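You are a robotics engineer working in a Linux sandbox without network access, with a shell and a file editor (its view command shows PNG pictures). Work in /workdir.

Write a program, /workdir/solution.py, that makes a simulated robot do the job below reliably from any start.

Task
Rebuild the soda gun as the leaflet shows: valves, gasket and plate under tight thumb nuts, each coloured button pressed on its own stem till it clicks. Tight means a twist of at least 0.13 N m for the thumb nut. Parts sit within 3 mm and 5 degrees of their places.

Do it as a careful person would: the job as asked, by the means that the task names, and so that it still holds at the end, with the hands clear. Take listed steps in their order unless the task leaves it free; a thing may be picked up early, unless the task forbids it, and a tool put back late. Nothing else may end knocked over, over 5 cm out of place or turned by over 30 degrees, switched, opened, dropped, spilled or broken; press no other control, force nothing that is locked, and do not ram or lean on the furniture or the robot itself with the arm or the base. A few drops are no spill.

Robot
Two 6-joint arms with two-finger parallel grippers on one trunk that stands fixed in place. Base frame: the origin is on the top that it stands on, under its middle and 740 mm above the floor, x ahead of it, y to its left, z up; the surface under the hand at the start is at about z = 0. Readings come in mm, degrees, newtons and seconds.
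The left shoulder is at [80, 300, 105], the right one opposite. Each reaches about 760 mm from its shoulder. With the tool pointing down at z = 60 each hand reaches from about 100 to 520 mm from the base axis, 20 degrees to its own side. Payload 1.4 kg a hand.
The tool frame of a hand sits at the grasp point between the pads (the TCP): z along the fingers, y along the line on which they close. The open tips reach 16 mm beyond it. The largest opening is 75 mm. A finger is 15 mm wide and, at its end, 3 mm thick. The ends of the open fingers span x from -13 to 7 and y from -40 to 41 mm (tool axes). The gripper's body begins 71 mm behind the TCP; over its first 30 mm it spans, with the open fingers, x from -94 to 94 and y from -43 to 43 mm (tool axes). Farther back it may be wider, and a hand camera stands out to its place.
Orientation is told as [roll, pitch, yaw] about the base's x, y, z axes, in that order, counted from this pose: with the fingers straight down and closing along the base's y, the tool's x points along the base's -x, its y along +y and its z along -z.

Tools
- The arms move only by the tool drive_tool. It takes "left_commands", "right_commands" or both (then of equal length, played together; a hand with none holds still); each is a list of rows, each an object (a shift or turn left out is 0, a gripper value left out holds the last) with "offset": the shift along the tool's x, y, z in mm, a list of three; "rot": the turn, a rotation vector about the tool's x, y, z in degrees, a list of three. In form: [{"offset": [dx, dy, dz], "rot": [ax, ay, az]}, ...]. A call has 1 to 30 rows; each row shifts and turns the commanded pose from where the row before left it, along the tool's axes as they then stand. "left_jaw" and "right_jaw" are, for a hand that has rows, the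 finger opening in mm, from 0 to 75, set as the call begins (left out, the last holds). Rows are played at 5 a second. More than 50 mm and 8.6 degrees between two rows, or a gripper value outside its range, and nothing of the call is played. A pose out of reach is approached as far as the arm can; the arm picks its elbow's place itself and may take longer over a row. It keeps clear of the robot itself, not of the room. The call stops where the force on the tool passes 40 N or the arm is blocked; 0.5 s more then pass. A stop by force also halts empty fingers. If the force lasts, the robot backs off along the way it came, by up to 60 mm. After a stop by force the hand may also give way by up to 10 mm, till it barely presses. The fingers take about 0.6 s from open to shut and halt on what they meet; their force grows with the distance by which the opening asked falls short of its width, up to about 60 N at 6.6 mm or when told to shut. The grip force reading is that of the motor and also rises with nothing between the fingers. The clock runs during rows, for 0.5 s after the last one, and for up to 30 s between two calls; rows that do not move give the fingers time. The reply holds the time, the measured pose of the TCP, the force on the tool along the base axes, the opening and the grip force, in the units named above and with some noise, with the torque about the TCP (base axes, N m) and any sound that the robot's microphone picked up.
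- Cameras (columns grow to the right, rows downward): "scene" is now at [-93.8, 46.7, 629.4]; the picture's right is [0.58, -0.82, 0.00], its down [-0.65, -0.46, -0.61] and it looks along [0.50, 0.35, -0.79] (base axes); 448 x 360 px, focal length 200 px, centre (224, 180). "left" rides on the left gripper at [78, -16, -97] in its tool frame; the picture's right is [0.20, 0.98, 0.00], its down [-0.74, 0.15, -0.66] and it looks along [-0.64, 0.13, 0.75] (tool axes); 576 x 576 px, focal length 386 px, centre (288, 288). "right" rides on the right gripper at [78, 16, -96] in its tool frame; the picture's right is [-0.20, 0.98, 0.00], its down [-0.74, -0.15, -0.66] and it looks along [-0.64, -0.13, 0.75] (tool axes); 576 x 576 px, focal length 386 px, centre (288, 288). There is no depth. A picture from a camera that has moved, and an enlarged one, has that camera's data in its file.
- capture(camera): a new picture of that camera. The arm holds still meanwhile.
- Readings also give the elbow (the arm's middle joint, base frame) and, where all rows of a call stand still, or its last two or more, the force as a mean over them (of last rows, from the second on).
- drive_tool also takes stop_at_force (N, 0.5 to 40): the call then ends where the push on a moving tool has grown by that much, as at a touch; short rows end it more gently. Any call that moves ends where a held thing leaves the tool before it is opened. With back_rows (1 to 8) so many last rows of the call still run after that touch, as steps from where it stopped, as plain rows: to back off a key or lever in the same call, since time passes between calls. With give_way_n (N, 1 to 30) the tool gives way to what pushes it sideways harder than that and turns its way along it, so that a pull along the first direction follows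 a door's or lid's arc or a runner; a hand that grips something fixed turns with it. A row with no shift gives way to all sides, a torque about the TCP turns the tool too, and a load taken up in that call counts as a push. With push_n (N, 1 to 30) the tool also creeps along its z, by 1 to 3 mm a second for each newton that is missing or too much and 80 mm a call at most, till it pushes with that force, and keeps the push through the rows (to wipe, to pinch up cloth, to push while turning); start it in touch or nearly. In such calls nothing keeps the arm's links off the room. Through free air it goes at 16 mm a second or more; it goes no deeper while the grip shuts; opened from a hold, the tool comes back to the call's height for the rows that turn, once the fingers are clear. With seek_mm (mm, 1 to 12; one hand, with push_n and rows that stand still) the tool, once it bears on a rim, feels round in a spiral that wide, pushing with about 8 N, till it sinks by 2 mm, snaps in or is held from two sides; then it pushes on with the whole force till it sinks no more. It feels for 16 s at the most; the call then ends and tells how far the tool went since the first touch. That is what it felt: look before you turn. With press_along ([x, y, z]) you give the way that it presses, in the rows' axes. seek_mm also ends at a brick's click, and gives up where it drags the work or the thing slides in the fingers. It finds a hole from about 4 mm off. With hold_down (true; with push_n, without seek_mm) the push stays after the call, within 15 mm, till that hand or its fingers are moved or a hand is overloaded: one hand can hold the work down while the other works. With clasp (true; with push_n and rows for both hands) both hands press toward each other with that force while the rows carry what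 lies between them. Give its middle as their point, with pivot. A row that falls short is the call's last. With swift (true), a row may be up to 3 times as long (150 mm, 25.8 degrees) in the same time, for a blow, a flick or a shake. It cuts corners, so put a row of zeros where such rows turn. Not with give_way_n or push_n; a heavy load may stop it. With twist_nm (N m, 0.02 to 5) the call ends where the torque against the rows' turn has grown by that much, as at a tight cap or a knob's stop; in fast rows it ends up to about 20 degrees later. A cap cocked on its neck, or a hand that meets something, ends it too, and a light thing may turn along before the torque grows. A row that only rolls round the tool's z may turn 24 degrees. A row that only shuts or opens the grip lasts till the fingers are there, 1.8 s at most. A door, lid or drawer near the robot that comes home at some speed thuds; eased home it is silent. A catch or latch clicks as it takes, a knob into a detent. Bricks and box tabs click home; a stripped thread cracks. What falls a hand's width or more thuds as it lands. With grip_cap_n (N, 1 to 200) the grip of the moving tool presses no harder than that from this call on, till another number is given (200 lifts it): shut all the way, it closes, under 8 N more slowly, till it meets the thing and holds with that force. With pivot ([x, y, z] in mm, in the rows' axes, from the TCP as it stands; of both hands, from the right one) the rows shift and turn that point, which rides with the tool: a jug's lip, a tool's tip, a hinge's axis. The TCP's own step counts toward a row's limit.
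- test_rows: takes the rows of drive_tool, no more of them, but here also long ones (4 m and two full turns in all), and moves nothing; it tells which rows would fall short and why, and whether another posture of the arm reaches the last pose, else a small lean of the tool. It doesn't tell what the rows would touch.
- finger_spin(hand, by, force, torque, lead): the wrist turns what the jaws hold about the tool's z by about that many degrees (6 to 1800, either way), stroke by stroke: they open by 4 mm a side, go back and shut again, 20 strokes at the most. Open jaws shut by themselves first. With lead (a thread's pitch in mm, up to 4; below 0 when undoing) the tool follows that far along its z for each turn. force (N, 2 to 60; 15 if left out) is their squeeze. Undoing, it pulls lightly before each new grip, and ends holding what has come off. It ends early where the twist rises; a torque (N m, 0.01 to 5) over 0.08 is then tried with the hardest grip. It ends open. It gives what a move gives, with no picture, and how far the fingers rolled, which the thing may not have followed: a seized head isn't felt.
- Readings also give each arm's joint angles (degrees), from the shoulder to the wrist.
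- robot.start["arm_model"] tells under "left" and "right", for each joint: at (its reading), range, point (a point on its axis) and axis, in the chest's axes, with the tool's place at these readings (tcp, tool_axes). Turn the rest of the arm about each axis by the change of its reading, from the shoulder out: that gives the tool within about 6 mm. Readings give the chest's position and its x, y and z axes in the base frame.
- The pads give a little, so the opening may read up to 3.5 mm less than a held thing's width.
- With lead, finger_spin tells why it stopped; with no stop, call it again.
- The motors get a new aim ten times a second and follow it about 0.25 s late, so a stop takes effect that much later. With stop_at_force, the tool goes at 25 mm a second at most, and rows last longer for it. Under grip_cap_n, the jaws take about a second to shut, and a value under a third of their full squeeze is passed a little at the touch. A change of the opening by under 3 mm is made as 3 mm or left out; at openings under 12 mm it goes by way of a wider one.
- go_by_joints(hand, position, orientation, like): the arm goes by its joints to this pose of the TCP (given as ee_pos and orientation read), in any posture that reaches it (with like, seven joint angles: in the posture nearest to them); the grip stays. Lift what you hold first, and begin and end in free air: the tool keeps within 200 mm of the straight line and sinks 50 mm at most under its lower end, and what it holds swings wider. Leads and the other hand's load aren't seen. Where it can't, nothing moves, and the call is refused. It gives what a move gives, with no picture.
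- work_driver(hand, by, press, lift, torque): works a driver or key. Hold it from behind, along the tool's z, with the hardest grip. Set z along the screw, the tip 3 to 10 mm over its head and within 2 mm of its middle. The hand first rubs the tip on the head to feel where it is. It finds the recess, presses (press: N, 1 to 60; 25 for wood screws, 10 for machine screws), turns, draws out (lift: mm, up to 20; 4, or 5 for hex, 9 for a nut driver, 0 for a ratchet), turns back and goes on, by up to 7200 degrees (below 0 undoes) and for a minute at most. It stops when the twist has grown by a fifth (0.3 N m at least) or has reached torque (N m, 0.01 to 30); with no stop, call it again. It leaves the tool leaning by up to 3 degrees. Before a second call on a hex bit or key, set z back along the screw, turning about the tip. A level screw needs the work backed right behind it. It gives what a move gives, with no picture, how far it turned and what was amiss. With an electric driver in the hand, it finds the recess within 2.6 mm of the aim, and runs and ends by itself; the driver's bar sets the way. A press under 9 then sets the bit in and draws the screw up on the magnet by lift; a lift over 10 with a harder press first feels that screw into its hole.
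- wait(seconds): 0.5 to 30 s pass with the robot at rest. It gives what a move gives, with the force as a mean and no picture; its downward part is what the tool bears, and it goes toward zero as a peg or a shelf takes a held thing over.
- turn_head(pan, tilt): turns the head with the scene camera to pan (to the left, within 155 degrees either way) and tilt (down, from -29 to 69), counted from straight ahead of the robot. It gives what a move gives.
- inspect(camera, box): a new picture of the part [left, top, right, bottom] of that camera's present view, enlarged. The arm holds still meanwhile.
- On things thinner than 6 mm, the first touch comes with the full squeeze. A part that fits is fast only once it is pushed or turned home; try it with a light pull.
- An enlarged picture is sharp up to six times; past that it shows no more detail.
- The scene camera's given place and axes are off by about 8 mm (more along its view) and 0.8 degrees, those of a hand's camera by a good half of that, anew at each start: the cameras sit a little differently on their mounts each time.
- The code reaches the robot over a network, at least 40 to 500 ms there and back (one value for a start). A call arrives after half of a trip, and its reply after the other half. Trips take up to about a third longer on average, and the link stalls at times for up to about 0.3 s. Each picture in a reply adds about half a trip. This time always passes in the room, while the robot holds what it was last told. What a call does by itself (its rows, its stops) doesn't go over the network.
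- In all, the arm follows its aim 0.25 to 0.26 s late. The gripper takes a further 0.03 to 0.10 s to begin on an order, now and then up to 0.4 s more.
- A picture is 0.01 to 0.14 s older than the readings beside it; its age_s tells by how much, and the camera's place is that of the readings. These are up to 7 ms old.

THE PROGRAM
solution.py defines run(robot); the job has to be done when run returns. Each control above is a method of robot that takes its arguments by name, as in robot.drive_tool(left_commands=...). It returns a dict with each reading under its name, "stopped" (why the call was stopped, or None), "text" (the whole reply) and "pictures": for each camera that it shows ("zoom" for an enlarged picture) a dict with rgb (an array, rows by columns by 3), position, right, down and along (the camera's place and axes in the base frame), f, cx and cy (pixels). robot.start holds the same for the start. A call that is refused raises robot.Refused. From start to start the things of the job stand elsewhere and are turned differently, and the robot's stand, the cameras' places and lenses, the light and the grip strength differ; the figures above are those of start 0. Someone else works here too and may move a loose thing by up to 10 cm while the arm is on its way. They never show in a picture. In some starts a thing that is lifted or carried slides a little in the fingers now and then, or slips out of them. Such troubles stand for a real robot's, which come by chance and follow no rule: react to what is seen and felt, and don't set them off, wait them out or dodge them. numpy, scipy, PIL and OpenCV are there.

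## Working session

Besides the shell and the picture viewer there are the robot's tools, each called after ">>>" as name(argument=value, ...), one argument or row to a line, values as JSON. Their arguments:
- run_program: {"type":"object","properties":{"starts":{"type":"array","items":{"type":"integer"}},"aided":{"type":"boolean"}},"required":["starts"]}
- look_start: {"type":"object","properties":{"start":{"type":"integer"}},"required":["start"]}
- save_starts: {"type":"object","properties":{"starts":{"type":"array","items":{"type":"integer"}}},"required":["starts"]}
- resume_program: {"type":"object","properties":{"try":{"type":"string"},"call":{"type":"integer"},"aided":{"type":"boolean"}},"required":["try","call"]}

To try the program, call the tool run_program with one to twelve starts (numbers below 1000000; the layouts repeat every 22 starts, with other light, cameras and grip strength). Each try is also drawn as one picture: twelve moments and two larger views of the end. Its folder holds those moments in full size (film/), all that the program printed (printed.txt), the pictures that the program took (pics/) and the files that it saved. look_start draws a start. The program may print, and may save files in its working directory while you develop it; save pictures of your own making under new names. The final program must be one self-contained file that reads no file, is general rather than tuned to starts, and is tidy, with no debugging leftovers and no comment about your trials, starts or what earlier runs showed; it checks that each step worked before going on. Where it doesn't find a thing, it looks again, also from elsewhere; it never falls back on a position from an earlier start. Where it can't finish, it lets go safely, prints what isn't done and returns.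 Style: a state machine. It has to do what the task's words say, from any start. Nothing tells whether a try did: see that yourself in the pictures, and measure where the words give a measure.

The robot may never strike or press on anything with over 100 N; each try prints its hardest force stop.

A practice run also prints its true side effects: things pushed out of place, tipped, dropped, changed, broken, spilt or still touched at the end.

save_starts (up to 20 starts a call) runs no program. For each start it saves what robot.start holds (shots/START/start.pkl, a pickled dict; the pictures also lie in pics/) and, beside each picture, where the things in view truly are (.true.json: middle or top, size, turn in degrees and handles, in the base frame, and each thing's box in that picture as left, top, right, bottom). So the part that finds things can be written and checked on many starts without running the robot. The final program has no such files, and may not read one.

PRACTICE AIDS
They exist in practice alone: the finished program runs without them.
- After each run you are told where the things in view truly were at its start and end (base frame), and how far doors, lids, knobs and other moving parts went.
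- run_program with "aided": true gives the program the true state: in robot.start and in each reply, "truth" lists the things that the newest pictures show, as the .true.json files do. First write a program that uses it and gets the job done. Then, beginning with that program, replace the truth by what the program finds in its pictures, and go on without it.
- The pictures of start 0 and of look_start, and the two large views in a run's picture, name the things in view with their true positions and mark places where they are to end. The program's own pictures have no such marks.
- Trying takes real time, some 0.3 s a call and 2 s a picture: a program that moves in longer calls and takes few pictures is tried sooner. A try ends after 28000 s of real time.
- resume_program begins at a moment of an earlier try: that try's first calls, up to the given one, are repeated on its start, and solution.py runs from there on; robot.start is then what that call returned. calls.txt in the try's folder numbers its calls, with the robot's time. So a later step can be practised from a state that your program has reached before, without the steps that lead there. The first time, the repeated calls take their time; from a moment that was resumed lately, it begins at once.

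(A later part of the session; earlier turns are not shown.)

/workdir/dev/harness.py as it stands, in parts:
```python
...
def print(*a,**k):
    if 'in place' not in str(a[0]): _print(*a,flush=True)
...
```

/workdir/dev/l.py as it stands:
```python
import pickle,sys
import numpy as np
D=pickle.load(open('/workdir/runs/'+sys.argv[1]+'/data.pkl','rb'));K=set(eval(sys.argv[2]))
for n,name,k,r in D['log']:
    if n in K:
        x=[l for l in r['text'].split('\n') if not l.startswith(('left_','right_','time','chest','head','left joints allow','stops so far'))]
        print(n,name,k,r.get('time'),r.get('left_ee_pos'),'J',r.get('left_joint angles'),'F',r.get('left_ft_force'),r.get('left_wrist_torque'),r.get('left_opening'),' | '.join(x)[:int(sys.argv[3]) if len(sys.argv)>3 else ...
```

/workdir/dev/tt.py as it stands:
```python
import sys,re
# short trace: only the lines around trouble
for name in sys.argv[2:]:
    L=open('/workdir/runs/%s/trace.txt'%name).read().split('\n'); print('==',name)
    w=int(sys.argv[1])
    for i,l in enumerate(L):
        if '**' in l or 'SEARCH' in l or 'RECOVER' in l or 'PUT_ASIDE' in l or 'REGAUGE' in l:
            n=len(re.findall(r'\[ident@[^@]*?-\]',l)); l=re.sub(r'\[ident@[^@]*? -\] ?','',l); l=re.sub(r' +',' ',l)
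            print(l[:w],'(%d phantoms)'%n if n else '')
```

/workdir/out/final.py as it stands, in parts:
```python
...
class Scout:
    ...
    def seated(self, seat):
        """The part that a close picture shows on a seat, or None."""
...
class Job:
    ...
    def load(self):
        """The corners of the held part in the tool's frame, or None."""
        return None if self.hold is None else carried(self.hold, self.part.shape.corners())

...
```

>>> run_program(
  starts=[105,127,149,44,45,47,48,49,51,52,53,55],
  aided=true,
)

```text
start 105: the program ran to its end; ended at 1592 s after 825 calls; force stops 0; side effects: none; picture: runs/034_start105/film.png
truly, at the start (base frame, mm): valve spool middle [365.0, 360.0, 19.0], turned 93.0 degrees; valve spool middle [372.0, 230.0, 5.0], turned 91.0 degrees; gun gasket middle [416.0, 330.0, 13.0], turned -89.0 degrees; button plate middle [419.0, 134.0, 14.0], turned -86.0 degrees; thumb nut middle [105.0, 136.0, 10.0], turned -153.0 degrees; snuffer lid middle [425.0, -245.0, 35.0], turned -90.0 degrees; gasket rest middle [416.0, 330.0, 6.0], turned -89.0 degrees; bar torch middle [348.0, -389.0, 54.0], turned -30.0 degrees; serving slate middle [310.0, -225.0, 9.0], turned -90.0 degrees; soda gun leaflet middle [579.0, 280.0, 133.0], turned -90.0 degrees; smoker leaflet middle [579.0, -225.0, 133.0], turned -90.0 degrees; plate rest middle [419.0, 134.0, 6.0], turned -86.0 degrees; smoke top middle [425.0, -105.0, 18.0], turned -90.0 degrees; brass chimney middle [205.0, -255.0, 14.0], turned -90.0 degrees; valve holder middle [337.0, 498.0, 9.0], turned -94.0 degrees; rim seal middle [205.0, -155.0, 6.0], turned -90.0 degrees
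truly, at the end (base frame, mm): gun gasket middle [309.0, 279.0, 67.0], turned 90.0 degrees; button plate middle [310.0, 280.0, 70.0], turned -90.0 degrees; thumb nut middle [310.0, 204.0, 82.0], turned -106.0 degrees; thumb nut middle [310.0, 356.0, 82.0], turned 134.0 degrees; brown button middle [325.0, 322.0, 83.0], turned 87.0 degrees; green button middle [325.0, 294.0, 83.0], turned -112.0 degrees; red button middle [295.0, 322.0, 83.0], turned 164.0 degrees; blue button middle [295.0, 294.0, 83.0], turned 70.0 degrees; snuffer lid middle [425.0, -245.0, 35.0], turned -90.0 degrees; bar torch middle [348.0, -389.0, 54.0], turned -30.0 degrees; serving slate middle [310.0, -225.0, 9.0], turned -90.0 degrees; smoker leaflet middle [579.0, -225.0, 133.0], turned -90.0 degrees; smoke top middle [425.0, -105.0, 18.0], turned -90.0 degrees; brass chimney middle [205.0, -255.0, 14.0], turned -90.0 degrees; gasket rest middle [416.0, 330.0, 6.0], turned -89.0 degrees; rim seal middle [205.0, -155.0, 6.0], turned -90.0 degrees
The soda gun is rebuilt.
calls 825 real 1974 cpu 165

start 127: the program ran to its end; ended at 1707 s after 848 calls; force stops 0; side effects: none; picture: runs/034_start127/film.png
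truly, at the start (base frame, mm): valve spool middle [365.0, 360.0, 19.0], turned 93.0 degrees; valve spool middle [372.0, 230.0, 5.0], turned 91.0 degrees; gun gasket middle [416.0, 330.0, 13.0], turned -89.0 degrees; button plate middle [419.0, 134.0, 14.0], turned -86.0 degrees; thumb nut middle [105.0, 136.0, 10.0], turned -153.0 degrees; red button middle [192.0, 81.0, 7.0], turned 143.0 degrees; purple button middle [150.0, 84.0, 7.0], turned 83.0 degrees; snuffer lid middle [425.0, -245.0, 35.0], turned -90.0 degrees; gasket rest middle [416.0, 330.0, 6.0], turned -89.0 degrees; bar torch middle [348.0, -389.0, 54.0], turned -30.0 degrees; serving slate middle [310.0, -225.0, 9.0], turned -90.0 degrees; soda gun leaflet middle [579.0, 280.0, 133.0], turned -90.0 degrees; smoker leaflet middle [579.0, -225.0, 133.0], turned -90.0 degrees; plate rest middle [419.0, 134.0, 6.0], turned -86.0 degrees; smoke top middle [425.0, -105.0, 18.0], turned -90.0 degrees; brass chimney middle [205.0, -255.0, 14.0], turned -90.0 degrees
truly, at the end (base frame, mm): valve spool middle [325.0, 238.0, 65.0], turned 74.0 degrees; valve spool middle [325.0, 322.0, 65.0], turned 112.0 degrees; gun gasket middle [310.0, 279.0, 67.0], turned 90.0 degrees; button plate middle [310.0, 279.0, 70.0], turned -90.0 degrees; thumb nut middle [310.0, 204.0, 82.0], turned -104.0 degrees; thumb nut middle [310.0, 356.0, 82.0], turned 127.0 degrees; brown button middle [325.0, 322.0, 83.0], turned 85.0 degrees; green button middle [325.0, 294.0, 83.0], turned -113.0 degrees; white button middle [325.0, 238.0, 83.0], turned 105.0 degrees; red button middle [295.0, 322.0, 83.0], turned 163.0 degrees; blue button middle [295.0, 294.0, 83.0], turned 70.0 degrees; snuffer lid middle [425.0,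 -245.0, 35.0], turned -90.0 degrees; bar torch middle [348.0, -389.0, 54.0], turned -30.0 degrees; serving slate middle [310.0, -225.0, 9.0], turned -90.0 degrees; smoker leaflet middle [579.0, -225.0, 133.0], turned -90.0 degrees; smoke top middle [425.0, -105.0, 18.0], turned -90.0 degrees
The soda gun is rebuilt.
calls 848 real 2082 cpu 214

start 149: the program ran to its end; ended at 1660 s after 803 calls; force stops 0; side effects: none; picture: runs/034_start149/film.png
truly, at the start (base frame, mm): valve spool middle [365.0, 360.0, 19.0], turned 93.0 degrees; valve spool middle [372.0, 230.0, 5.0], turned 91.0 degrees; gun gasket middle [416.0, 330.0, 13.0], turned -89.0 degrees; button plate middle [419.0, 134.0, 14.0], turned -86.0 degrees; thumb nut middle [105.0, 136.0, 10.0], turned -153.0 degrees; snuffer lid middle [425.0, -245.0, 35.0], turned -90.0 degrees; gasket rest middle [416.0, 330.0, 6.0], turned -89.0 degrees; bar torch middle [348.0, -389.0, 54.0], turned -30.0 degrees; serving slate middle [310.0, -225.0, 9.0], turned -90.0 degrees; soda gun leaflet middle [579.0, 280.0, 133.0], turned -90.0 degrees; smoker leaflet middle [579.0, -225.0, 133.0], turned -90.0 degrees; plate rest middle [419.0, 134.0, 6.0], turned -86.0 degrees; smoke top middle [425.0, -105.0, 18.0], turned -90.0 degrees; brass chimney middle [205.0, -255.0, 14.0], turned -90.0 degrees; valve holder middle [337.0, 498.0, 9.0], turned -94.0 degrees; rim seal middle [205.0, -155.0, 6.0], turned -90.0 degrees
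truly, at the end (base frame, mm): valve spool middle [325.0, 322.0, 65.0], turned 113.0 degrees; gun gasket middle [311.0, 280.0, 67.0], turned 90.0 degrees; button plate middle [309.0, 279.0, 70.0], turned -90.0 degrees; thumb nut middle [310.0, 204.0, 82.0], turned -106.0 degrees; thumb nut middle [310.0, 356.0, 82.0], turned 131.0 degrees; brown button middle [325.0, 322.0, 83.0], turned 86.0 degrees; green button middle [325.0, 294.0, 83.0], turned -112.0 degrees; red button middle [295.0, 322.0, 83.0], turned 164.0 degrees; blue button middle [295.0, 294.0, 83.0], turned 70.0 degrees; snuffer lid middle [425.0, -245.0, 35.0], turned -90.0 degrees; bar torch middle [348.0, -389.0, 54.0], turned -30.0 degrees; serving slate middle [310.0, -225.0, 9.0], turned -90.0 degrees; smoker leaflet middle [579.0, -225.0, 133.0], turned -90.0 degrees; smoke top middle [425.0, -105.0, 18.0], turned -90.0 degrees; gasket rest middle [417.0, 330.0, 6.0], turned -89.0 degrees; brass chimney middle [205.0, -255.0, 14.0], turned -90.0 degrees
Setback: the valve has slid in the fingers.
The soda gun is rebuilt.
calls 803 real 2041 cpu 149

start 44: the program ran to its end; ended at 1333 s after 776 calls; force stops 0; side effects: none; picture: runs/034_start44/film.png
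truly, at the start (base frame, mm): valve spool middle [417.0, 306.0, 19.0], turned 62.0 degrees; valve spool middle [502.0, 554.0, 19.0], turned 111.0 degrees; valve spool middle [485.0, 513.0, 19.0], turned -64.0 degrees; gun gasket middle [475.0, 329.0, 13.0], turned -89.0 degrees; button plate middle [458.0, 100.0, 14.0], turned -87.0 degrees; thumb nut middle [233.0, 289.0, 10.0], turned 61.0 degrees; thumb nut middle [218.0, 182.0, 10.0], turned 172.0 degrees; bar torch middle [398.0, -389.0, 54.0], turned -30.0 degrees; snuffer lid middle [475.0, -245.0, 35.0], turned -90.0 degrees; serving slate middle [360.0, -225.0, 9.0], turned -90.0 degrees; gasket rest middle [475.0, 329.0, 6.0], turned -89.0 degrees; brass chimney middle [255.0, -255.0, 14.0], turned -90.0 degrees; valve holder middle [370.0, 495.0, 9.0], turned -90.0 degrees; rim seal middle [255.0, -155.0, 6.0], turned -90.0 degrees; soda gun leaflet middle [632.0, 274.0, 133.0], turned -90.0 degrees; smoke top middle [475.0, -105.0, 18.0], turned -90.0 degrees
truly, at the end (base frame, mm): valve spool middle [375.0, 322.0, 65.0], turned 51.0 degrees; valve spool middle [375.0, 294.0, 65.0], turned 52.0 degrees; gun gasket middle [359.0, 280.0, 67.0], turned 90.0 degrees; button plate middle [360.0, 281.0, 70.0], turned 90.0 degrees; thumb nut middle [360.0, 356.0, 82.0], turned 85.0 degrees; thumb nut middle [360.0, 204.0, 82.0], turned 157.0 degrees; brown button middle [375.0, 322.0, 83.0], turned 116.0 degrees; green button middle [375.0, 294.0, 83.0], turned -75.0 degrees; red button middle [345.0, 322.0, 83.0], turned 47.0 degrees; blue button middle [345.0, 294.0, 83.0], turned 24.0 degrees; bar torch middle [398.0, -389.0, 54.0], turned -30.0 degrees; snuffer lid middle [475.0, -245.0, 35.0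], turned -90.0 degrees; serving slate middle [360.0, -225.0, 9.0], turned -90.0 degrees; brass chimney middle [255.0, -255.0, 14.0], turned -90.0 degrees; rim seal middle [255.0, -155.0, 6.0], turned -90.0 degrees; smoke top middle [475.0, -105.0, 18.0], turned -90.0 degrees
Setback: the valve has not gone in.
The soda gun is rebuilt.
calls 776 real 1718 cpu 52

start 45: the program ran to its end; ended at 1347 s after 801 calls; force stops 0; side effects: none; picture: runs/034_start45/film.png
truly, at the start (base frame, mm): valve spool middle [480.0, 454.0, 19.0], turned 5.0 degrees; gun gasket middle [466.0, 322.0, 13.0], turned -85.0 degrees; button plate middle [472.0, 72.0, 14.0], turned -92.0 degrees; thumb nut middle [290.0, 245.0, 10.0], turned -110.0 degrees; thumb nut middle [234.0, 273.0, 10.0], turned -50.0 degrees; green button middle [443.0, 205.0, 7.0], turned -11.0 degrees; bar torch middle [398.0, -389.0, 54.0], turned -30.0 degrees; snuffer lid middle [475.0, -245.0, 35.0], turned -90.0 degrees; gasket rest middle [466.0, 322.0, 6.0], turned -85.0 degrees; serving slate middle [360.0, -225.0, 9.0], turned -90.0 degrees; brass chimney middle [255.0, -255.0, 14.0], turned -90.0 degrees; soda gun leaflet middle [624.0, 281.0, 133.0], turned -89.0 degrees; valve holder middle [370.0, 495.0, 9.0], turned -90.0 degrees; rim seal middle [255.0, -155.0, 6.0], turned -90.0 degrees; smoke top middle [475.0, -105.0, 18.0], turned -90.0 degrees; smoker leaflet middle [629.0, -225.0, 133.0], turned -90.0 degrees
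truly, at the end (base frame, mm): gun gasket middle [360.0, 279.0, 67.0], turned -90.0 degrees; button plate middle [360.0, 281.0, 70.0], turned 90.0 degrees; thumb nut middle [360.0, 356.0, 82.0], turned -5.0 degrees; thumb nut middle [360.0, 204.0, 82.0], turned -50.0 degrees; brown button middle [375.0, 322.0, 83.0], turned -91.0 degrees; green button middle [375.0, 294.0, 83.0], turned 3.0 degrees; red button middle [345.0, 322.0, 83.0], turned 82.0 degrees; blue button middle [345.0, 294.0, 83.0], turned -21.0 degrees; bar torch middle [398.0, -389.0, 54.0], turned -30.0 degrees; snuffer lid middle [475.0, -245.0, 35.0], turned -90.0 degrees; serving slate middle [360.0, -225.0, 9.0], turned -90.0 degrees; brass chimney middle [255.0, -255.0, 14.0], turned -90.0 degrees; rim seal middle [255.0, -155.0, 6.0], turned -90.0 degrees; smoke top middle [475.0, -105.0, 18.0], turned -90.0 degrees; smoker leaflet middle [629.0, -225.0, 133.0], turned -90.0 degrees; gasket rest middle [465.0, 321.0, 6.0], turned -85.0 degrees
Setback: the valve has not gone in.
Setback: the green button has not gone in.
The soda gun is rebuilt.
calls 801 real 1723 cpu 67

start 47: the program ran to its end; ended at 1440 s after 770 calls; force stops 0; side effects: none; picture: runs/034_start47/film.png
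truly, at the start (base frame, mm): valve spool middle [416.0, 425.0, 19.0], turned 40.0 degrees; valve spool middle [543.0, 533.0, 19.0], turned -34.0 degrees; valve spool middle [414.0, 244.0, 19.0], turned -18.0 degrees; gun gasket middle [473.0, 326.0, 13.0], turned -91.0 degrees; button plate middle [475.0, 130.0, 14.0], turned -90.0 degrees; green button middle [499.0, 556.0, 7.0], turned 156.0 degrees; bar torch middle [398.0, -389.0, 54.0], turned -30.0 degrees; snuffer lid middle [475.0, -245.0, 35.0], turned -90.0 degrees; gasket rest middle [473.0, 326.0, 6.0], turned -91.0 degrees; serving slate middle [360.0, -225.0, 9.0], turned -90.0 degrees; brass chimney middle [255.0, -255.0, 14.0], turned -90.0 degrees; plate rest middle [475.0, 130.0, 6.0], turned -90.0 degrees; soda gun leaflet middle [625.0, 283.0, 133.0], turned -88.0 degrees; valve holder middle [370.0, 495.0, 9.0], turned -90.0 degrees; rim seal middle [255.0, -155.0, 6.0], turned -90.0 degrees; smoke top middle [475.0, -105.0, 18.0], turned -90.0 degrees
truly, at the end (base frame, mm): valve spool middle [375.0, 322.0, 65.0], turned -133.0 degrees; gun gasket middle [360.0, 280.0, 67.0], turned 90.0 degrees; button plate middle [359.0, 279.0, 70.0], turned -90.0 degrees; thumb nut middle [360.0, 356.0, 82.0], turned -176.0 degrees; brown button middle [375.0, 322.0, 83.0], turned 11.0 degrees; green button middle [375.0, 294.0, 83.0], turned 7.0 degrees; red button middle [345.0, 322.0, 83.0], turned -62.0 degrees; blue button middle [345.0, 294.0, 83.0], turned -117.0 degrees; bar torch middle [398.0, -389.0, 54.0], turned -30.0 degrees; snuffer lid middle [475.0, -245.0, 35.0], turned -90.0 degrees; serving slate middle [360.0, -225.0, 9.0], turned -90.0 degrees; brass chimney middle [255.0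, -255.0, 14.0], turned -90.0 degrees; rim seal middle [255.0, -155.0, 6.0], turned -90.0 degrees; smoke top middle [475.0, -105.0, 18.0], turned -90.0 degrees; smoker leaflet middle [629.0, -225.0, 133.0], turned -90.0 degrees; valve holder middle [370.0, 495.0, 9.0], turned -90.0 degrees
The soda gun is rebuilt.
calls 770 real 1752 cpu 48

start 48: the program ran to its end; ended at 1255 s after 765 calls; force stops 0; side effects: none; picture: runs/034_start48/film.png
truly, at the start (base frame, mm): valve spool middle [423.0, 415.0, 19.0], turned -103.0 degrees; valve spool middle [485.0, 463.0, 19.0], turned 137.0 degrees; gun gasket middle [475.0, 340.0, 13.0], turned -90.0 degrees; button plate middle [464.0, 129.0, 14.0], turned -88.0 degrees; thumb nut middle [234.0, 208.0, 10.0], turned 36.0 degrees; thumb nut middle [419.0, 335.0, 10.0], turned -7.0 degrees; bar torch middle [398.0, -389.0, 54.0], turned -30.0 degrees; snuffer lid middle [475.0, -245.0, 35.0], turned -90.0 degrees; serving slate middle [360.0, -225.0, 9.0], turned -90.0 degrees; gasket rest middle [475.0, 340.0, 6.0], turned -90.0 degrees; brass chimney middle [255.0, -255.0, 14.0], turned -90.0 degrees; plate rest middle [464.0, 129.0, 6.0], turned -88.0 degrees; valve holder middle [370.0, 495.0, 9.0], turned -90.0 degrees; soda gun leaflet middle [629.0, 280.0, 133.0], turned -90.0 degrees; rim seal middle [255.0, -155.0, 6.0], turned -90.0 degrees; smoke top middle [475.0, -105.0, 18.0], turned -90.0 degrees
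truly, at the end (base frame, mm): valve spool middle [375.0, 322.0, 65.0], turned 56.0 degrees; gun gasket middle [360.0, 281.0, 67.0], turned 90.0 degrees; button plate middle [359.0, 280.0, 70.0], turned -90.0 degrees; thumb nut middle [360.0, 356.0, 82.0], turned -54.0 degrees; brown button middle [375.0, 322.0, 83.0], turned -103.0 degrees; green button middle [375.0, 294.0, 83.0], turned 120.0 degrees; red button middle [345.0, 322.0, 83.0], turned -15.0 degrees; blue button middle [345.0, 294.0, 83.0], turned -46.0 degrees; bar torch middle [398.0, -389.0, 54.0], turned -30.0 degrees; snuffer lid middle [475.0, -245.0, 35.0], turned -90.0 degrees; serving slate middle [360.0, -225.0, 9.0], turned -90.0 degrees; brass chimney middle [255.0, -255.0, 14.0], turned -90.0 degrees; rim seal middle [255.0, -155.0, 6.0], turned -90.0 degrees; smoke top middle [475.0, -105.0, 18.0], turned -90.0 degrees; smoker leaflet middle [629.0, -225.0, 133.0], turned -90.0 degrees; valve holder middle [370.0, 495.0, 9.0], turned -90.0 degrees
The soda gun is rebuilt.
calls 765 real 1585 cpu 48

start 49: the program ran to its end; ended at 1312 s after 771 calls; force stops 0; side effects: none; picture: runs/034_start49/film.png
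truly, at the start (base frame, mm): valve spool middle [232.0, 482.0, 19.0], turned -26.0 degrees; valve spool middle [318.0, 580.0, 19.0], turned 152.0 degrees; valve spool middle [444.0, 608.0, 19.0], turned 9.0 degrees; gun gasket middle [453.0, 337.0, 13.0], turned -85.0 degrees; button plate middle [470.0, 127.0, 14.0], turned -96.0 degrees; thumb nut middle [289.0, 141.0, 10.0], turned 111.0 degrees; thumb nut middle [224.0, 302.0, 10.0], turned -70.0 degrees; green button middle [365.0, 606.0, 7.0], turned 117.0 degrees; bar torch middle [398.0, -389.0, 54.0], turned -30.0 degrees; snuffer lid middle [475.0, -245.0, 35.0], turned -90.0 degrees; serving slate middle [360.0, -225.0, 9.0], turned -90.0 degrees; brass chimney middle [255.0, -255.0, 14.0], turned -90.0 degrees; rim seal middle [255.0, -155.0, 6.0], turned -90.0 degrees; smoke top middle [475.0, -105.0, 18.0], turned -90.0 degrees; smoker leaflet middle [629.0, -225.0, 133.0], turned -90.0 degrees; valve holder middle [370.0, 495.0, 9.0], turned -90.0 degrees
truly, at the end (base frame, mm): valve spool middle [375.0, 322.0, 65.0], turned 130.0 degrees; gun gasket middle [359.0, 279.0, 67.0], turned 90.0 degrees; button plate middle [360.0, 280.0, 70.0], turned -90.0 degrees; thumb nut middle [360.0, 356.0, 82.0], turned 136.0 degrees; thumb nut middle [360.0, 204.0, 82.0], turned -81.0 degrees; brown button middle [375.0, 322.0, 83.0], turned -95.0 degrees; green button middle [375.0, 294.0, 83.0], turned 103.0 degrees; red button middle [345.0, 322.0, 83.0], turned 1.0 degrees; blue button middle [345.0, 294.0, 83.0], turned -83.0 degrees; bar torch middle [398.0, -389.0, 54.0], turned -30.0 degrees; snuffer lid middle [475.0, -245.0, 35.0], turned -90.0 degrees; serving slate middle [360.0, -225.0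, 9.0], turned -90.0 degrees; brass chimney middle [255.0, -255.0, 14.0], turned -90.0 degrees; rim seal middle [255.0, -155.0, 6.0], turned -90.0 degrees; smoke top middle [475.0, -105.0, 18.0], turned -90.0 degrees; smoker leaflet middle [629.0, -225.0, 133.0], turned -90.0 degrees
Setback: the valve has not gone in.
Setback: the valve has not gone in.
The soda gun is rebuilt.
calls 771 real 1643 cpu 49

start 51: the program ran to its end; ended at 1382 s after 806 calls; force stops 0; side effects: none; picture: runs/034_start51/film.png
truly, at the start (base frame, mm): valve spool middle [424.0, 360.0, 19.0], turned 76.0 degrees; valve spool middle [416.0, 188.0, 19.0], turned -101.0 degrees; valve spool middle [422.0, 237.0, 19.0], turned -103.0 degrees; gun gasket middle [478.0, 334.0, 13.0], turned -93.0 degrees; button plate middle [475.0, 130.0, 14.0], turned -90.0 degrees; thumb nut middle [130.0, 200.0, 10.0], turned 79.0 degrees; thumb nut middle [144.0, 94.0, 10.0], turned -91.0 degrees; bar torch middle [398.0, -389.0, 54.0], turned -30.0 degrees; snuffer lid middle [475.0, -245.0, 35.0], turned -90.0 degrees; gasket rest middle [478.0, 334.0, 6.0], turned -93.0 degrees; serving slate middle [360.0, -225.0, 9.0], turned -90.0 degrees; brass chimney middle [255.0, -255.0, 14.0], turned -90.0 degrees; plate rest middle [475.0, 130.0, 6.0], turned -90.0 degrees; valve holder middle [370.0, 495.0, 9.0], turned -90.0 degrees; soda gun leaflet middle [627.0, 342.0, 133.0], turned -91.0 degrees; rim seal middle [255.0, -155.0, 6.0], turned -90.0 degrees
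truly, at the end (base frame, mm): valve spool middle [375.0, 322.0, 65.0], turned 70.0 degrees; gun gasket middle [359.0, 280.0, 67.0], turned 90.0 degrees; button plate middle [360.0, 279.0, 70.0], turned -90.0 degrees; thumb nut middle [360.0, 356.0, 82.0], turned 65.0 degrees; thumb nut middle [360.0, 204.0, 82.0], turned -78.0 degrees; brown button middle [375.0, 322.0, 83.0], turned -82.0 degrees; green button middle [375.0, 294.0, 83.0], turned 50.0 degrees; red button middle [345.0, 322.0, 83.0], turned -163.0 degrees; blue button middle [345.0, 294.0, 83.0], turned -97.0 degrees; bar torch middle [398.0, -389.0, 54.0], turned -30.0 degrees; snuffer lid middle [475.0, -245.0, 35.0], turned -90.0 degrees; serving slate middle [360.0, -225.0, 9.0], turned -90.0 degrees; brass chimney middle [255.0, -255.0, 14.0], turned -90.0 degrees; rim seal middle [255.0, -155.0, 6.0], turned -90.0 degrees; smoke top middle [475.0, -105.0, 18.0], turned -90.0 degrees; smoker leaflet middle [629.0, -225.0, 133.0], turned -90.0 degrees
The soda gun is rebuilt.
calls 806 real 1776 cpu 63

start 52: the program ran to its end; ended at 1366 s after 763 calls; force stops 0; side effects: none; picture: runs/034_start52/film.png
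truly, at the start (base frame, mm): valve spool middle [401.0, 430.0, 19.0], turned -107.0 degrees; valve spool middle [410.0, 270.0, 19.0], turned 130.0 degrees; gun gasket middle [475.0, 340.0, 13.0], turned -90.0 degrees; button plate middle [477.0, 102.0, 14.0], turned -86.0 degrees; green button middle [480.0, 531.0, 7.0], turned 63.0 degrees; bar torch middle [398.0, -389.0, 54.0], turned -30.0 degrees; snuffer lid middle [475.0, -245.0, 35.0], turned -90.0 degrees; serving slate middle [360.0, -225.0, 9.0], turned -90.0 degrees; gasket rest middle [475.0, 340.0, 6.0], turned -90.0 degrees; brass chimney middle [255.0, -255.0, 14.0], turned -90.0 degrees; soda gun leaflet middle [627.0, 280.0, 133.0], turned -91.0 degrees; valve holder middle [370.0, 495.0, 9.0], turned -90.0 degrees; rim seal middle [255.0, -155.0, 6.0], turned -90.0 degrees; smoke top middle [475.0, -105.0, 18.0], turned -90.0 degrees; plate rest middle [477.0, 102.0, 6.0], turned -86.0 degrees; smoker leaflet middle [629.0, -225.0, 133.0], turned -90.0 degrees
truly, at the end (base frame, mm): valve spool middle [375.0, 322.0, 65.0], turned -98.0 degrees; gun gasket middle [360.0, 280.0, 67.0], turned 90.0 degrees; button plate middle [359.0, 280.0, 70.0], turned -90.0 degrees; thumb nut middle [360.0, 356.0, 82.0], turned -78.0 degrees; brown button middle [375.0, 322.0, 83.0], turned -33.0 degrees; green button middle [375.0, 294.0, 83.0], turned 139.0 degrees; red button middle [345.0, 322.0, 83.0], turned -16.0 degrees; blue button middle [345.0, 294.0, 83.0], turned -154.0 degrees; bar torch middle [398.0, -389.0, 54.0], turned -30.0 degrees; snuffer lid middle [475.0, -245.0, 35.0], turned -90.0 degrees; serving slate middle [360.0, -225.0, 9.0], turned -90.0 degrees; brass chimney middle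 [255.0, -255.0, 14.0], turned -90.0 degrees; rim seal middle [255.0, -155.0, 6.0], turned -90.0 degrees; smoke top middle [475.0, -105.0, 18.0], turned -90.0 degrees; smoker leaflet middle [629.0, -225.0, 133.0], turned -90.0 degrees; ice block middle [380.0, -45.0, 22.0], turned -78.0 degrees
The soda gun is rebuilt.
calls 763 real 1722 cpu 55

start 53: the program ran to its end; ended at 1307 s after 780 calls; force stops 0; side effects: none; picture: runs/034_start53/film.png
truly, at the start (base frame, mm): valve spool middle [424.0, 354.0, 19.0], turned -15.0 degrees; gun gasket middle [485.0, 351.0, 13.0], turned -90.0 degrees; button plate middle [486.0, 130.0, 14.0], turned -90.0 degrees; thumb nut middle [138.0, 41.0, 10.0], turned -119.0 degrees; thumb nut middle [270.0, 134.0, 10.0], turned 71.0 degrees; bar torch middle [398.0, -389.0, 54.0], turned -30.0 degrees; snuffer lid middle [475.0, -245.0, 35.0], turned -90.0 degrees; serving slate middle [360.0, -225.0, 9.0], turned -90.0 degrees; gasket rest middle [485.0, 351.0, 6.0], turned -90.0 degrees; brass chimney middle [255.0, -255.0, 14.0], turned -90.0 degrees; plate rest middle [486.0, 130.0, 6.0], turned -90.0 degrees; soda gun leaflet middle [629.0, 280.0, 133.0], turned -90.0 degrees; valve holder middle [370.0, 495.0, 9.0], turned -90.0 degrees; smoke top middle [475.0, -105.0, 18.0], turned -90.0 degrees; rim seal middle [255.0, -155.0, 6.0], turned -90.0 degrees; smoker leaflet middle [629.0, -225.0, 133.0], turned -90.0 degrees
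truly, at the end (base frame, mm): valve spool middle [375.0, 322.0, 65.0], turned -62.0 degrees; valve spool middle [345.0, 322.0, 65.0], turned -18.0 degrees; gun gasket middle [360.0, 280.0, 67.0], turned 90.0 degrees; button plate middle [360.0, 281.0, 70.0], turned -90.0 degrees; thumb nut middle [360.0, 204.0, 82.0], turned -97.0 degrees; thumb nut middle [360.0, 356.0, 82.0], turned 82.0 degrees; brown button middle [375.0, 322.0, 83.0], turned -79.0 degrees; green button middle [375.0, 294.0, 83.0], turned -57.0 degrees; red button middle [345.0, 322.0, 83.0], turned -50.0 degrees; blue button middle [345.0, 294.0, 83.0], turned 163.0 degrees; bar torch middle [398.0, -389.0, 54.0], turned -30.0 degrees; snuffer lid middle [475.0, -245.0, 35.0], turned -90.0 degrees; serving slate middle [360.0, -225.0, 9.0], turned -90.0 degrees; brass chimney middle [255.0, -255.0, 14.0], turned -90.0 degrees; smoke top middle [475.0, -105.0, 18.0], turned -90.0 degrees; rim seal middle [255.0, -155.0, 6.0], turned -90.0 degrees
Setback: the valve has not gone in.
Setback: the valve has not gone in.
The soda gun is rebuilt.
calls 780 real 1667 cpu 70

start 55: the program ran to its end; ended at 1492 s after 775 calls; force stops 0; side effects: none; picture: runs/034_start55/film.png
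truly, at the start (base frame, mm): valve spool middle [407.0, 201.0, 19.0], turned 33.0 degrees; gun gasket middle [471.0, 309.0, 13.0], turned -88.0 degrees; button plate middle [464.0, 90.0, 14.0], turned -93.0 degrees; thumb nut middle [225.0, 197.0, 10.0], turned 122.0 degrees; thumb nut middle [191.0, 128.0, 10.0], turned 63.0 degrees; green button middle [408.0, 374.0, 7.0], turned 130.0 degrees; purple button middle [409.0, 243.0, 7.0], turned -144.0 degrees; bar torch middle [398.0, -389.0, 54.0], turned -30.0 degrees; snuffer lid middle [475.0, -245.0, 35.0], turned -90.0 degrees; gasket rest middle [471.0, 309.0, 6.0], turned -88.0 degrees; serving slate middle [360.0, -225.0, 9.0], turned -90.0 degrees; brass chimney middle [255.0, -255.0, 14.0], turned -90.0 degrees; soda gun leaflet middle [629.0, 280.0, 133.0], turned -90.0 degrees; valve holder middle [370.0, 495.0, 9.0], turned -90.0 degrees; rim seal middle [255.0, -155.0, 6.0], turned -90.0 degrees; smoke top middle [475.0, -105.0, 18.0], turned -90.0 degrees
truly, at the end (base frame, mm): gun gasket middle [360.0, 279.0, 67.0], turned -90.0 degrees; button plate middle [360.0, 279.0, 70.0], turned -90.0 degrees; thumb nut middle [360.0, 356.0, 82.0], turned 126.0 degrees; thumb nut middle [360.0, 204.0, 82.0], turned 54.0 degrees; brown button middle [375.0, 322.0, 83.0], turned -174.0 degrees; green button middle [375.0, 294.0, 83.0], turned 138.0 degrees; red button middle [345.0, 322.0, 83.0], turned 30.0 degrees; blue button middle [345.0, 294.0, 83.0], turned -70.0 degrees; bar torch middle [398.0, -389.0, 54.0], turned -30.0 degrees; snuffer lid middle [475.0, -245.0, 35.0], turned -90.0 degrees; serving slate middle [360.0, -225.0, 9.0], turned -90.0 degrees; brass chimney middle [255.0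, -255.0, 14.0], turned -90.0 degrees; rim seal middle [255.0, -155.0, 6.0], turned -90.0 degrees; smoke top middle [475.0, -105.0, 18.0], turned -90.0 degrees; smoker leaflet middle [629.0, -225.0, 133.0], turned -90.0 degrees; gasket rest middle [471.0, 309.0, 6.0], turned -88.0 degrees
Setback: the valve has not gone in.
The soda gun is rebuilt.
calls 775 real 1852 cpu 73
```

```bash
cd /workdir; cat > dev/t40.py <<'E'
import pickle,glob,re,collections,numpy as np
Z=[];TW=[];S=collections.Counter();F=[];SN=[]
for d in sorted(glob.glob('/workdir/runs/03[234]_*')):
    t=open(d+'/trace.txt').read()
    Z+=[float(m.split()[-1]) for m in re.findall(r'TIGHTEN:\d+ (?:\[![^\]]*\] )*CHECK:\d+ \[seated@\d+ \S+ \[([^\]]*)\]',t)]
    L=pickle.load(open(d+'/data.pkl','rb'))['log']; R={n:r for n,_,_,r in L}
    for a,b in re.findall(r'TIGHTEN:(\d+) (?:\[![^\]]*\] )*CHECK:(\d+)',t):
        w=[abs(R[n]['left_wrist_torque'][2]) for n in range(int(a)+1,int(b)+1) if 'left_wrist_torque' in R[n]]
        TW.append((max(w),np.percentile(w,60),int(b)-int(a)))
    for n,_,_,r in L:
        if r.get('heard'): S[str(r['heard'])]+=1
    SN.append(sum(str(r.get('heard')).count('snap') for _,_,_,r in L))
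    F.append(max(np.linalg.norm(r['left_ft_force']) for _,_,_,r in L if 'left_ft_force' in r))
print('nut z',len(Z),np.round(np.percentile(Z,[0,5,50,95,100]),1)); TW=np.array(TW); print('twist max',np.percentile(TW[:,0],[0,50,100]),'free',np.percentile(TW[:,1],[0,50,100]),'calls',np.percentile(TW[:,2],[0,50,100])); print(S,SN,np.round(F))
E
python3 dev/t40.py; python3 dev/tt.py 700 034_start105 034_start127 034_start149 | cut -c1-760
```

```text
nut z 64 [-5.9 -5.4 -5.  -4.6 -4.3]
twist max [0.3  0.32 0.44] free [0.02 0.03 0.04] calls [69. 76. 87.]
Counter({'snap': 272, 'thud, thud': 1}) [8, 8, 8, 8, 8, 8, 8, 8, 8, 8, 8, 0, 8, 8, 8, 8, 8, 8, 8, 8, 8, 0, 8, 8, 8, 8, 8, 8, 8, 8, 8, 8, 8, 8, 8, 8] [11. 12. 12. 12. 12. 12. 12. 11. 11. 12. 12. 11. 12. 13. 13. 12. 12. 12.
 13. 12. 11. 10. 12. 13. 13. 12. 13. 12. 11. 12. 12. 12. 11. 12. 11. 11.]
== 034_start105
 CHOOSE:258 SEARCH:258 [ident@275 [283. 107. 18.] 0.64->1.09 yellow button t0 1.09] [ident@284 [372. 231. 5.] 1.03->1.00 valve t90 0.99] (15 phantoms)
 CHOOSE:284 APPROACH:284 [grasp y13 p0 r12 a19 o19] AIM:287 [confirm@289 1.02 [372. 231. 5.] [ 0.6 -0.3 0. ] t90] TAKE:289 CARRY:296 PUT_ASIDE:296 [down [-106.5 362.4 -40.8] od 5 F[0.1, -0.8, 3.9]] SEARCH:308 [ident@312 [168. 601. 5.] 0.56->0.96 valve t90 0.96] (1 phantoms)
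 CHOOSE:312 APPROACH:312 [grasp y-65 p-44 r0 a0 o19] AIM:314 [confirm@316 1.16 [169. 605. 5.] [0.9 1.4 0.3] t90] TAKE:316 CARRY:323 GAUGE:326 [gauge@327 0.45 NONE] REGAUGE:327 [gauge@331 0.43 NONE] PUT_ASIDE:331 [down [-95. 158. -48.4] od 3 F[-0.3, -0.8, 1.3]] SEARCH:339 [ident@342 [199. 395. 18.] 1.04->1.35 valve t0 1.35] 
== 034_start127
 CHOOSE:254 SEARCH:254 [ident@284 [371. 230. 5.] 1.02->1.12 valve t90 1.12] (20 phantoms)
 CHOOSE:284 APPROACH:284 [grasp y13 p0 r12 a19 o19] AIM:287 [confirm@289 1.13 [371. 231. 5.] [0.2 0.2 0.1] t90] TAKE:289 CARRY:297 PUT_ASIDE:297 [down [-106.5 362.8 -40.5] od 6 F[-0.1, 1.2, 4.9]] SEARCH:306 [ident@309 [211. 541. 18.] 0.84->1.07 white button t0 1.07] [ident@316 [201. 547. 18.] 0.90->1.11 white button t0 1.11] [ident@318 [155. 474. 18.] 0.65->1.10 green button t0 1.10] [ident@319 [168. 598. 5.] 0.59->0.98 valve t90 0.98] (5 phantoms)
 CHOOSE:319 APPROACH:319 [grasp y-64 p-44 r0 a0 o19] AIM:321 [confirm@323 1.21 [167. 599. 5.] [-0.4 1.9 0.1] t90] TAKE:323 CARRY:327 GAUGE:330 [gauge@331 0.40 NONE] REGAUGE:331 [gauge@335 0.44 NONE] PUT_ASIDE:335 [down [-94.5 157.5 -47.5] od 4 F[-0.8, -1.2, 1.1]] SEARCH:344 [ident@347 [199. 395. 18.] 1.05->1.33 valve t0 1.33] 
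== 034_start149
 CHOOSE:247 SEARCH:247 [ident@269 [372. 231. 5.] 1.02->1.07 valve t90 1.07] (12 phantoms)
 CHOOSE:269 APPROACH:269 [grasp y13 p-4 r0 a19 o19] AIM:272 [confirm@274 1.07 [371. 231. 5.] [-0.3 -0.2 0. ] t90] TAKE:274 CARRY:282 PUT_ASIDE:282 [down [-105.8 362.5 -41.4] od 5 F[-0.1, -0.7, 2.0]] SEARCH:292 [ident@300 [168. 599. 5.] 0.60->0.97 valve t90 0.97] (3 phantoms)
 CHOOSE:300 APPROACH:300 [grasp y-65 p-44 r0 a0 o19] AIM:302 [confirm@304 1.19 [167. 600. 5.] [-1.1 1.4 0.1] t90] TAKE:304 CARRY:308 GAUGE:311 [gauge@312 1.13 [22.5 -0.3 11.6] lean -45.9->-4.5] ** the valve has slid in the fingers 
 RECOVER:312 CARRY:312 GAUGE:314 [gauge@315 1.29 [-0.2 -0. 0.2] lean -4.5->-4.6] INSERT:315 [rim@316 1.11 [0.4 0. 0. ]] [settle@317 [ 0.1 1.4 -1. ] in 8] [down [ 0.5 -0.4 0.3] od 12 F[2.3, -1.2, 9.7]] CHECK:330 [seated@331 1.32 [-0.1 0.3 0.9] t0.4] 
```

View /workdir/runs/034_start149/film.png

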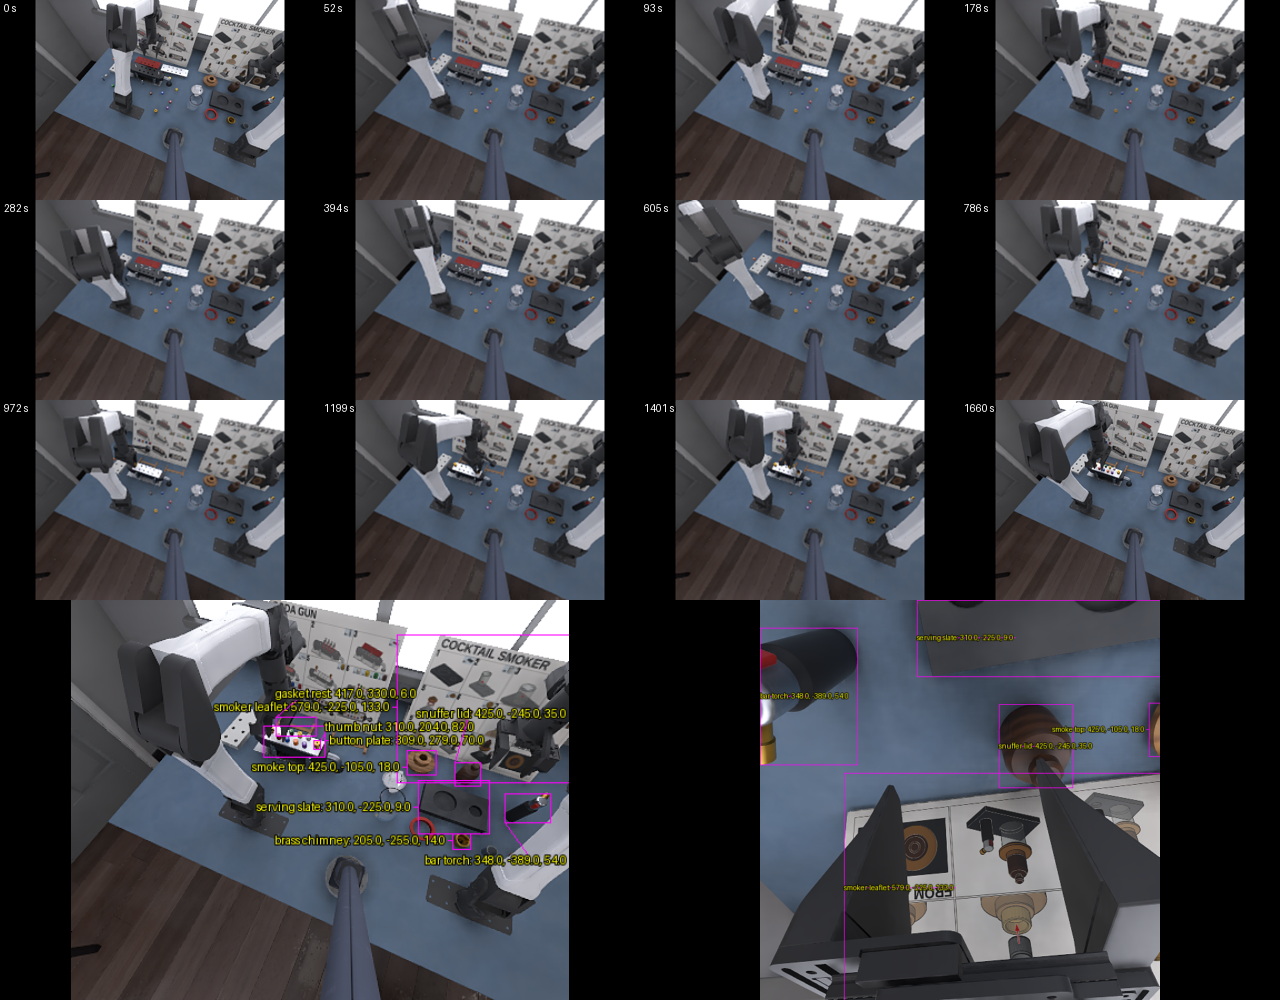

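```bash
cd /workdir; ls runs/034_start149/film runs/034_start149/pics | head -30; tail -12 runs/034_start149/calls.txt | cut -c1-250; ls runs/034_start149/pics | tail -6; python3 dev/l.py 034_start149 '801,802,803'; cat runs/034_start149/pics/$(ls runs/034_start149/pics | grep json | tail -1) | cut -c1-600
```

```text
runs/034_start149/film:
00_0s.png
01_52s.png
02_93s.png
03_178s.png
04_282s.png
05_394s.png
06_605s.png
07_786s.png
08_972s.png
09_1199s.png
10_1401s.png
11_1660s.png

runs/034_start149/pics:
000_left.json
000_left.png
000_right.json
000_right.png
000_scene.json
000_scene.png
002_left.json
002_left.png
005_left.json
005_left.png
006_zoom.json
006_zoom.png
008_left.json
008_left.png
009_zoom.json
792 1642.3 s drive_tool
793 1643.6 s drive_tool
794 1644.8 s drive_tool
795 1646.0 s drive_tool
796 1649.1 s drive_tool
797 1650.7 s drive_tool
798 1652.6 s drive_tool
799 1654.2 s drive_tool
800 1655.9 s drive_tool
801 1657.6 s drive_tool
802 1657.9 s inspect
803 1659.8 s drive_tool
852_zoom.json
852_zoom.png
853_zoom.json
853_zoom.png
865_zoom.json
865_zoom.png
801 drive_tool {'left_commands': 4} 1657.6 [293.3, 323.5, 124.2] J [-3.6, -1.3, 0.0, 105.7, 72.7, 92.3, -2.8] F [-1.9, -0.1, -2.5] [-0.02, -0.07, -0.04] 23.6 
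802 inspect {'camera': 'left', 'box': [216, 146, 355, 285]} None None J None F None None None 4.14 times; it has an f, cx and cy of its own
803 drive_tool {'left_commands': 4, 'left_jaw': 40} 1659.8 [251.1, 297.1, 148.6] J [3.1, -10.9, 0.0, 108.6, 78.9, 92.2, -1.3] F [1.1, 1.2, 1.1] [0.0, -0.01, -0.03] 39.6 
{"position": [211.4, 302.8, 216.3], "right": [-0.222, 0.9745, 0.0322], "down": [0.7011, 0.1365, 0.7], "along": [0.6777, 0.1779, -0.7135], "f": 1598.3, "cx": 298.4, "cy": 588.4, "age_s": 0.112}
```

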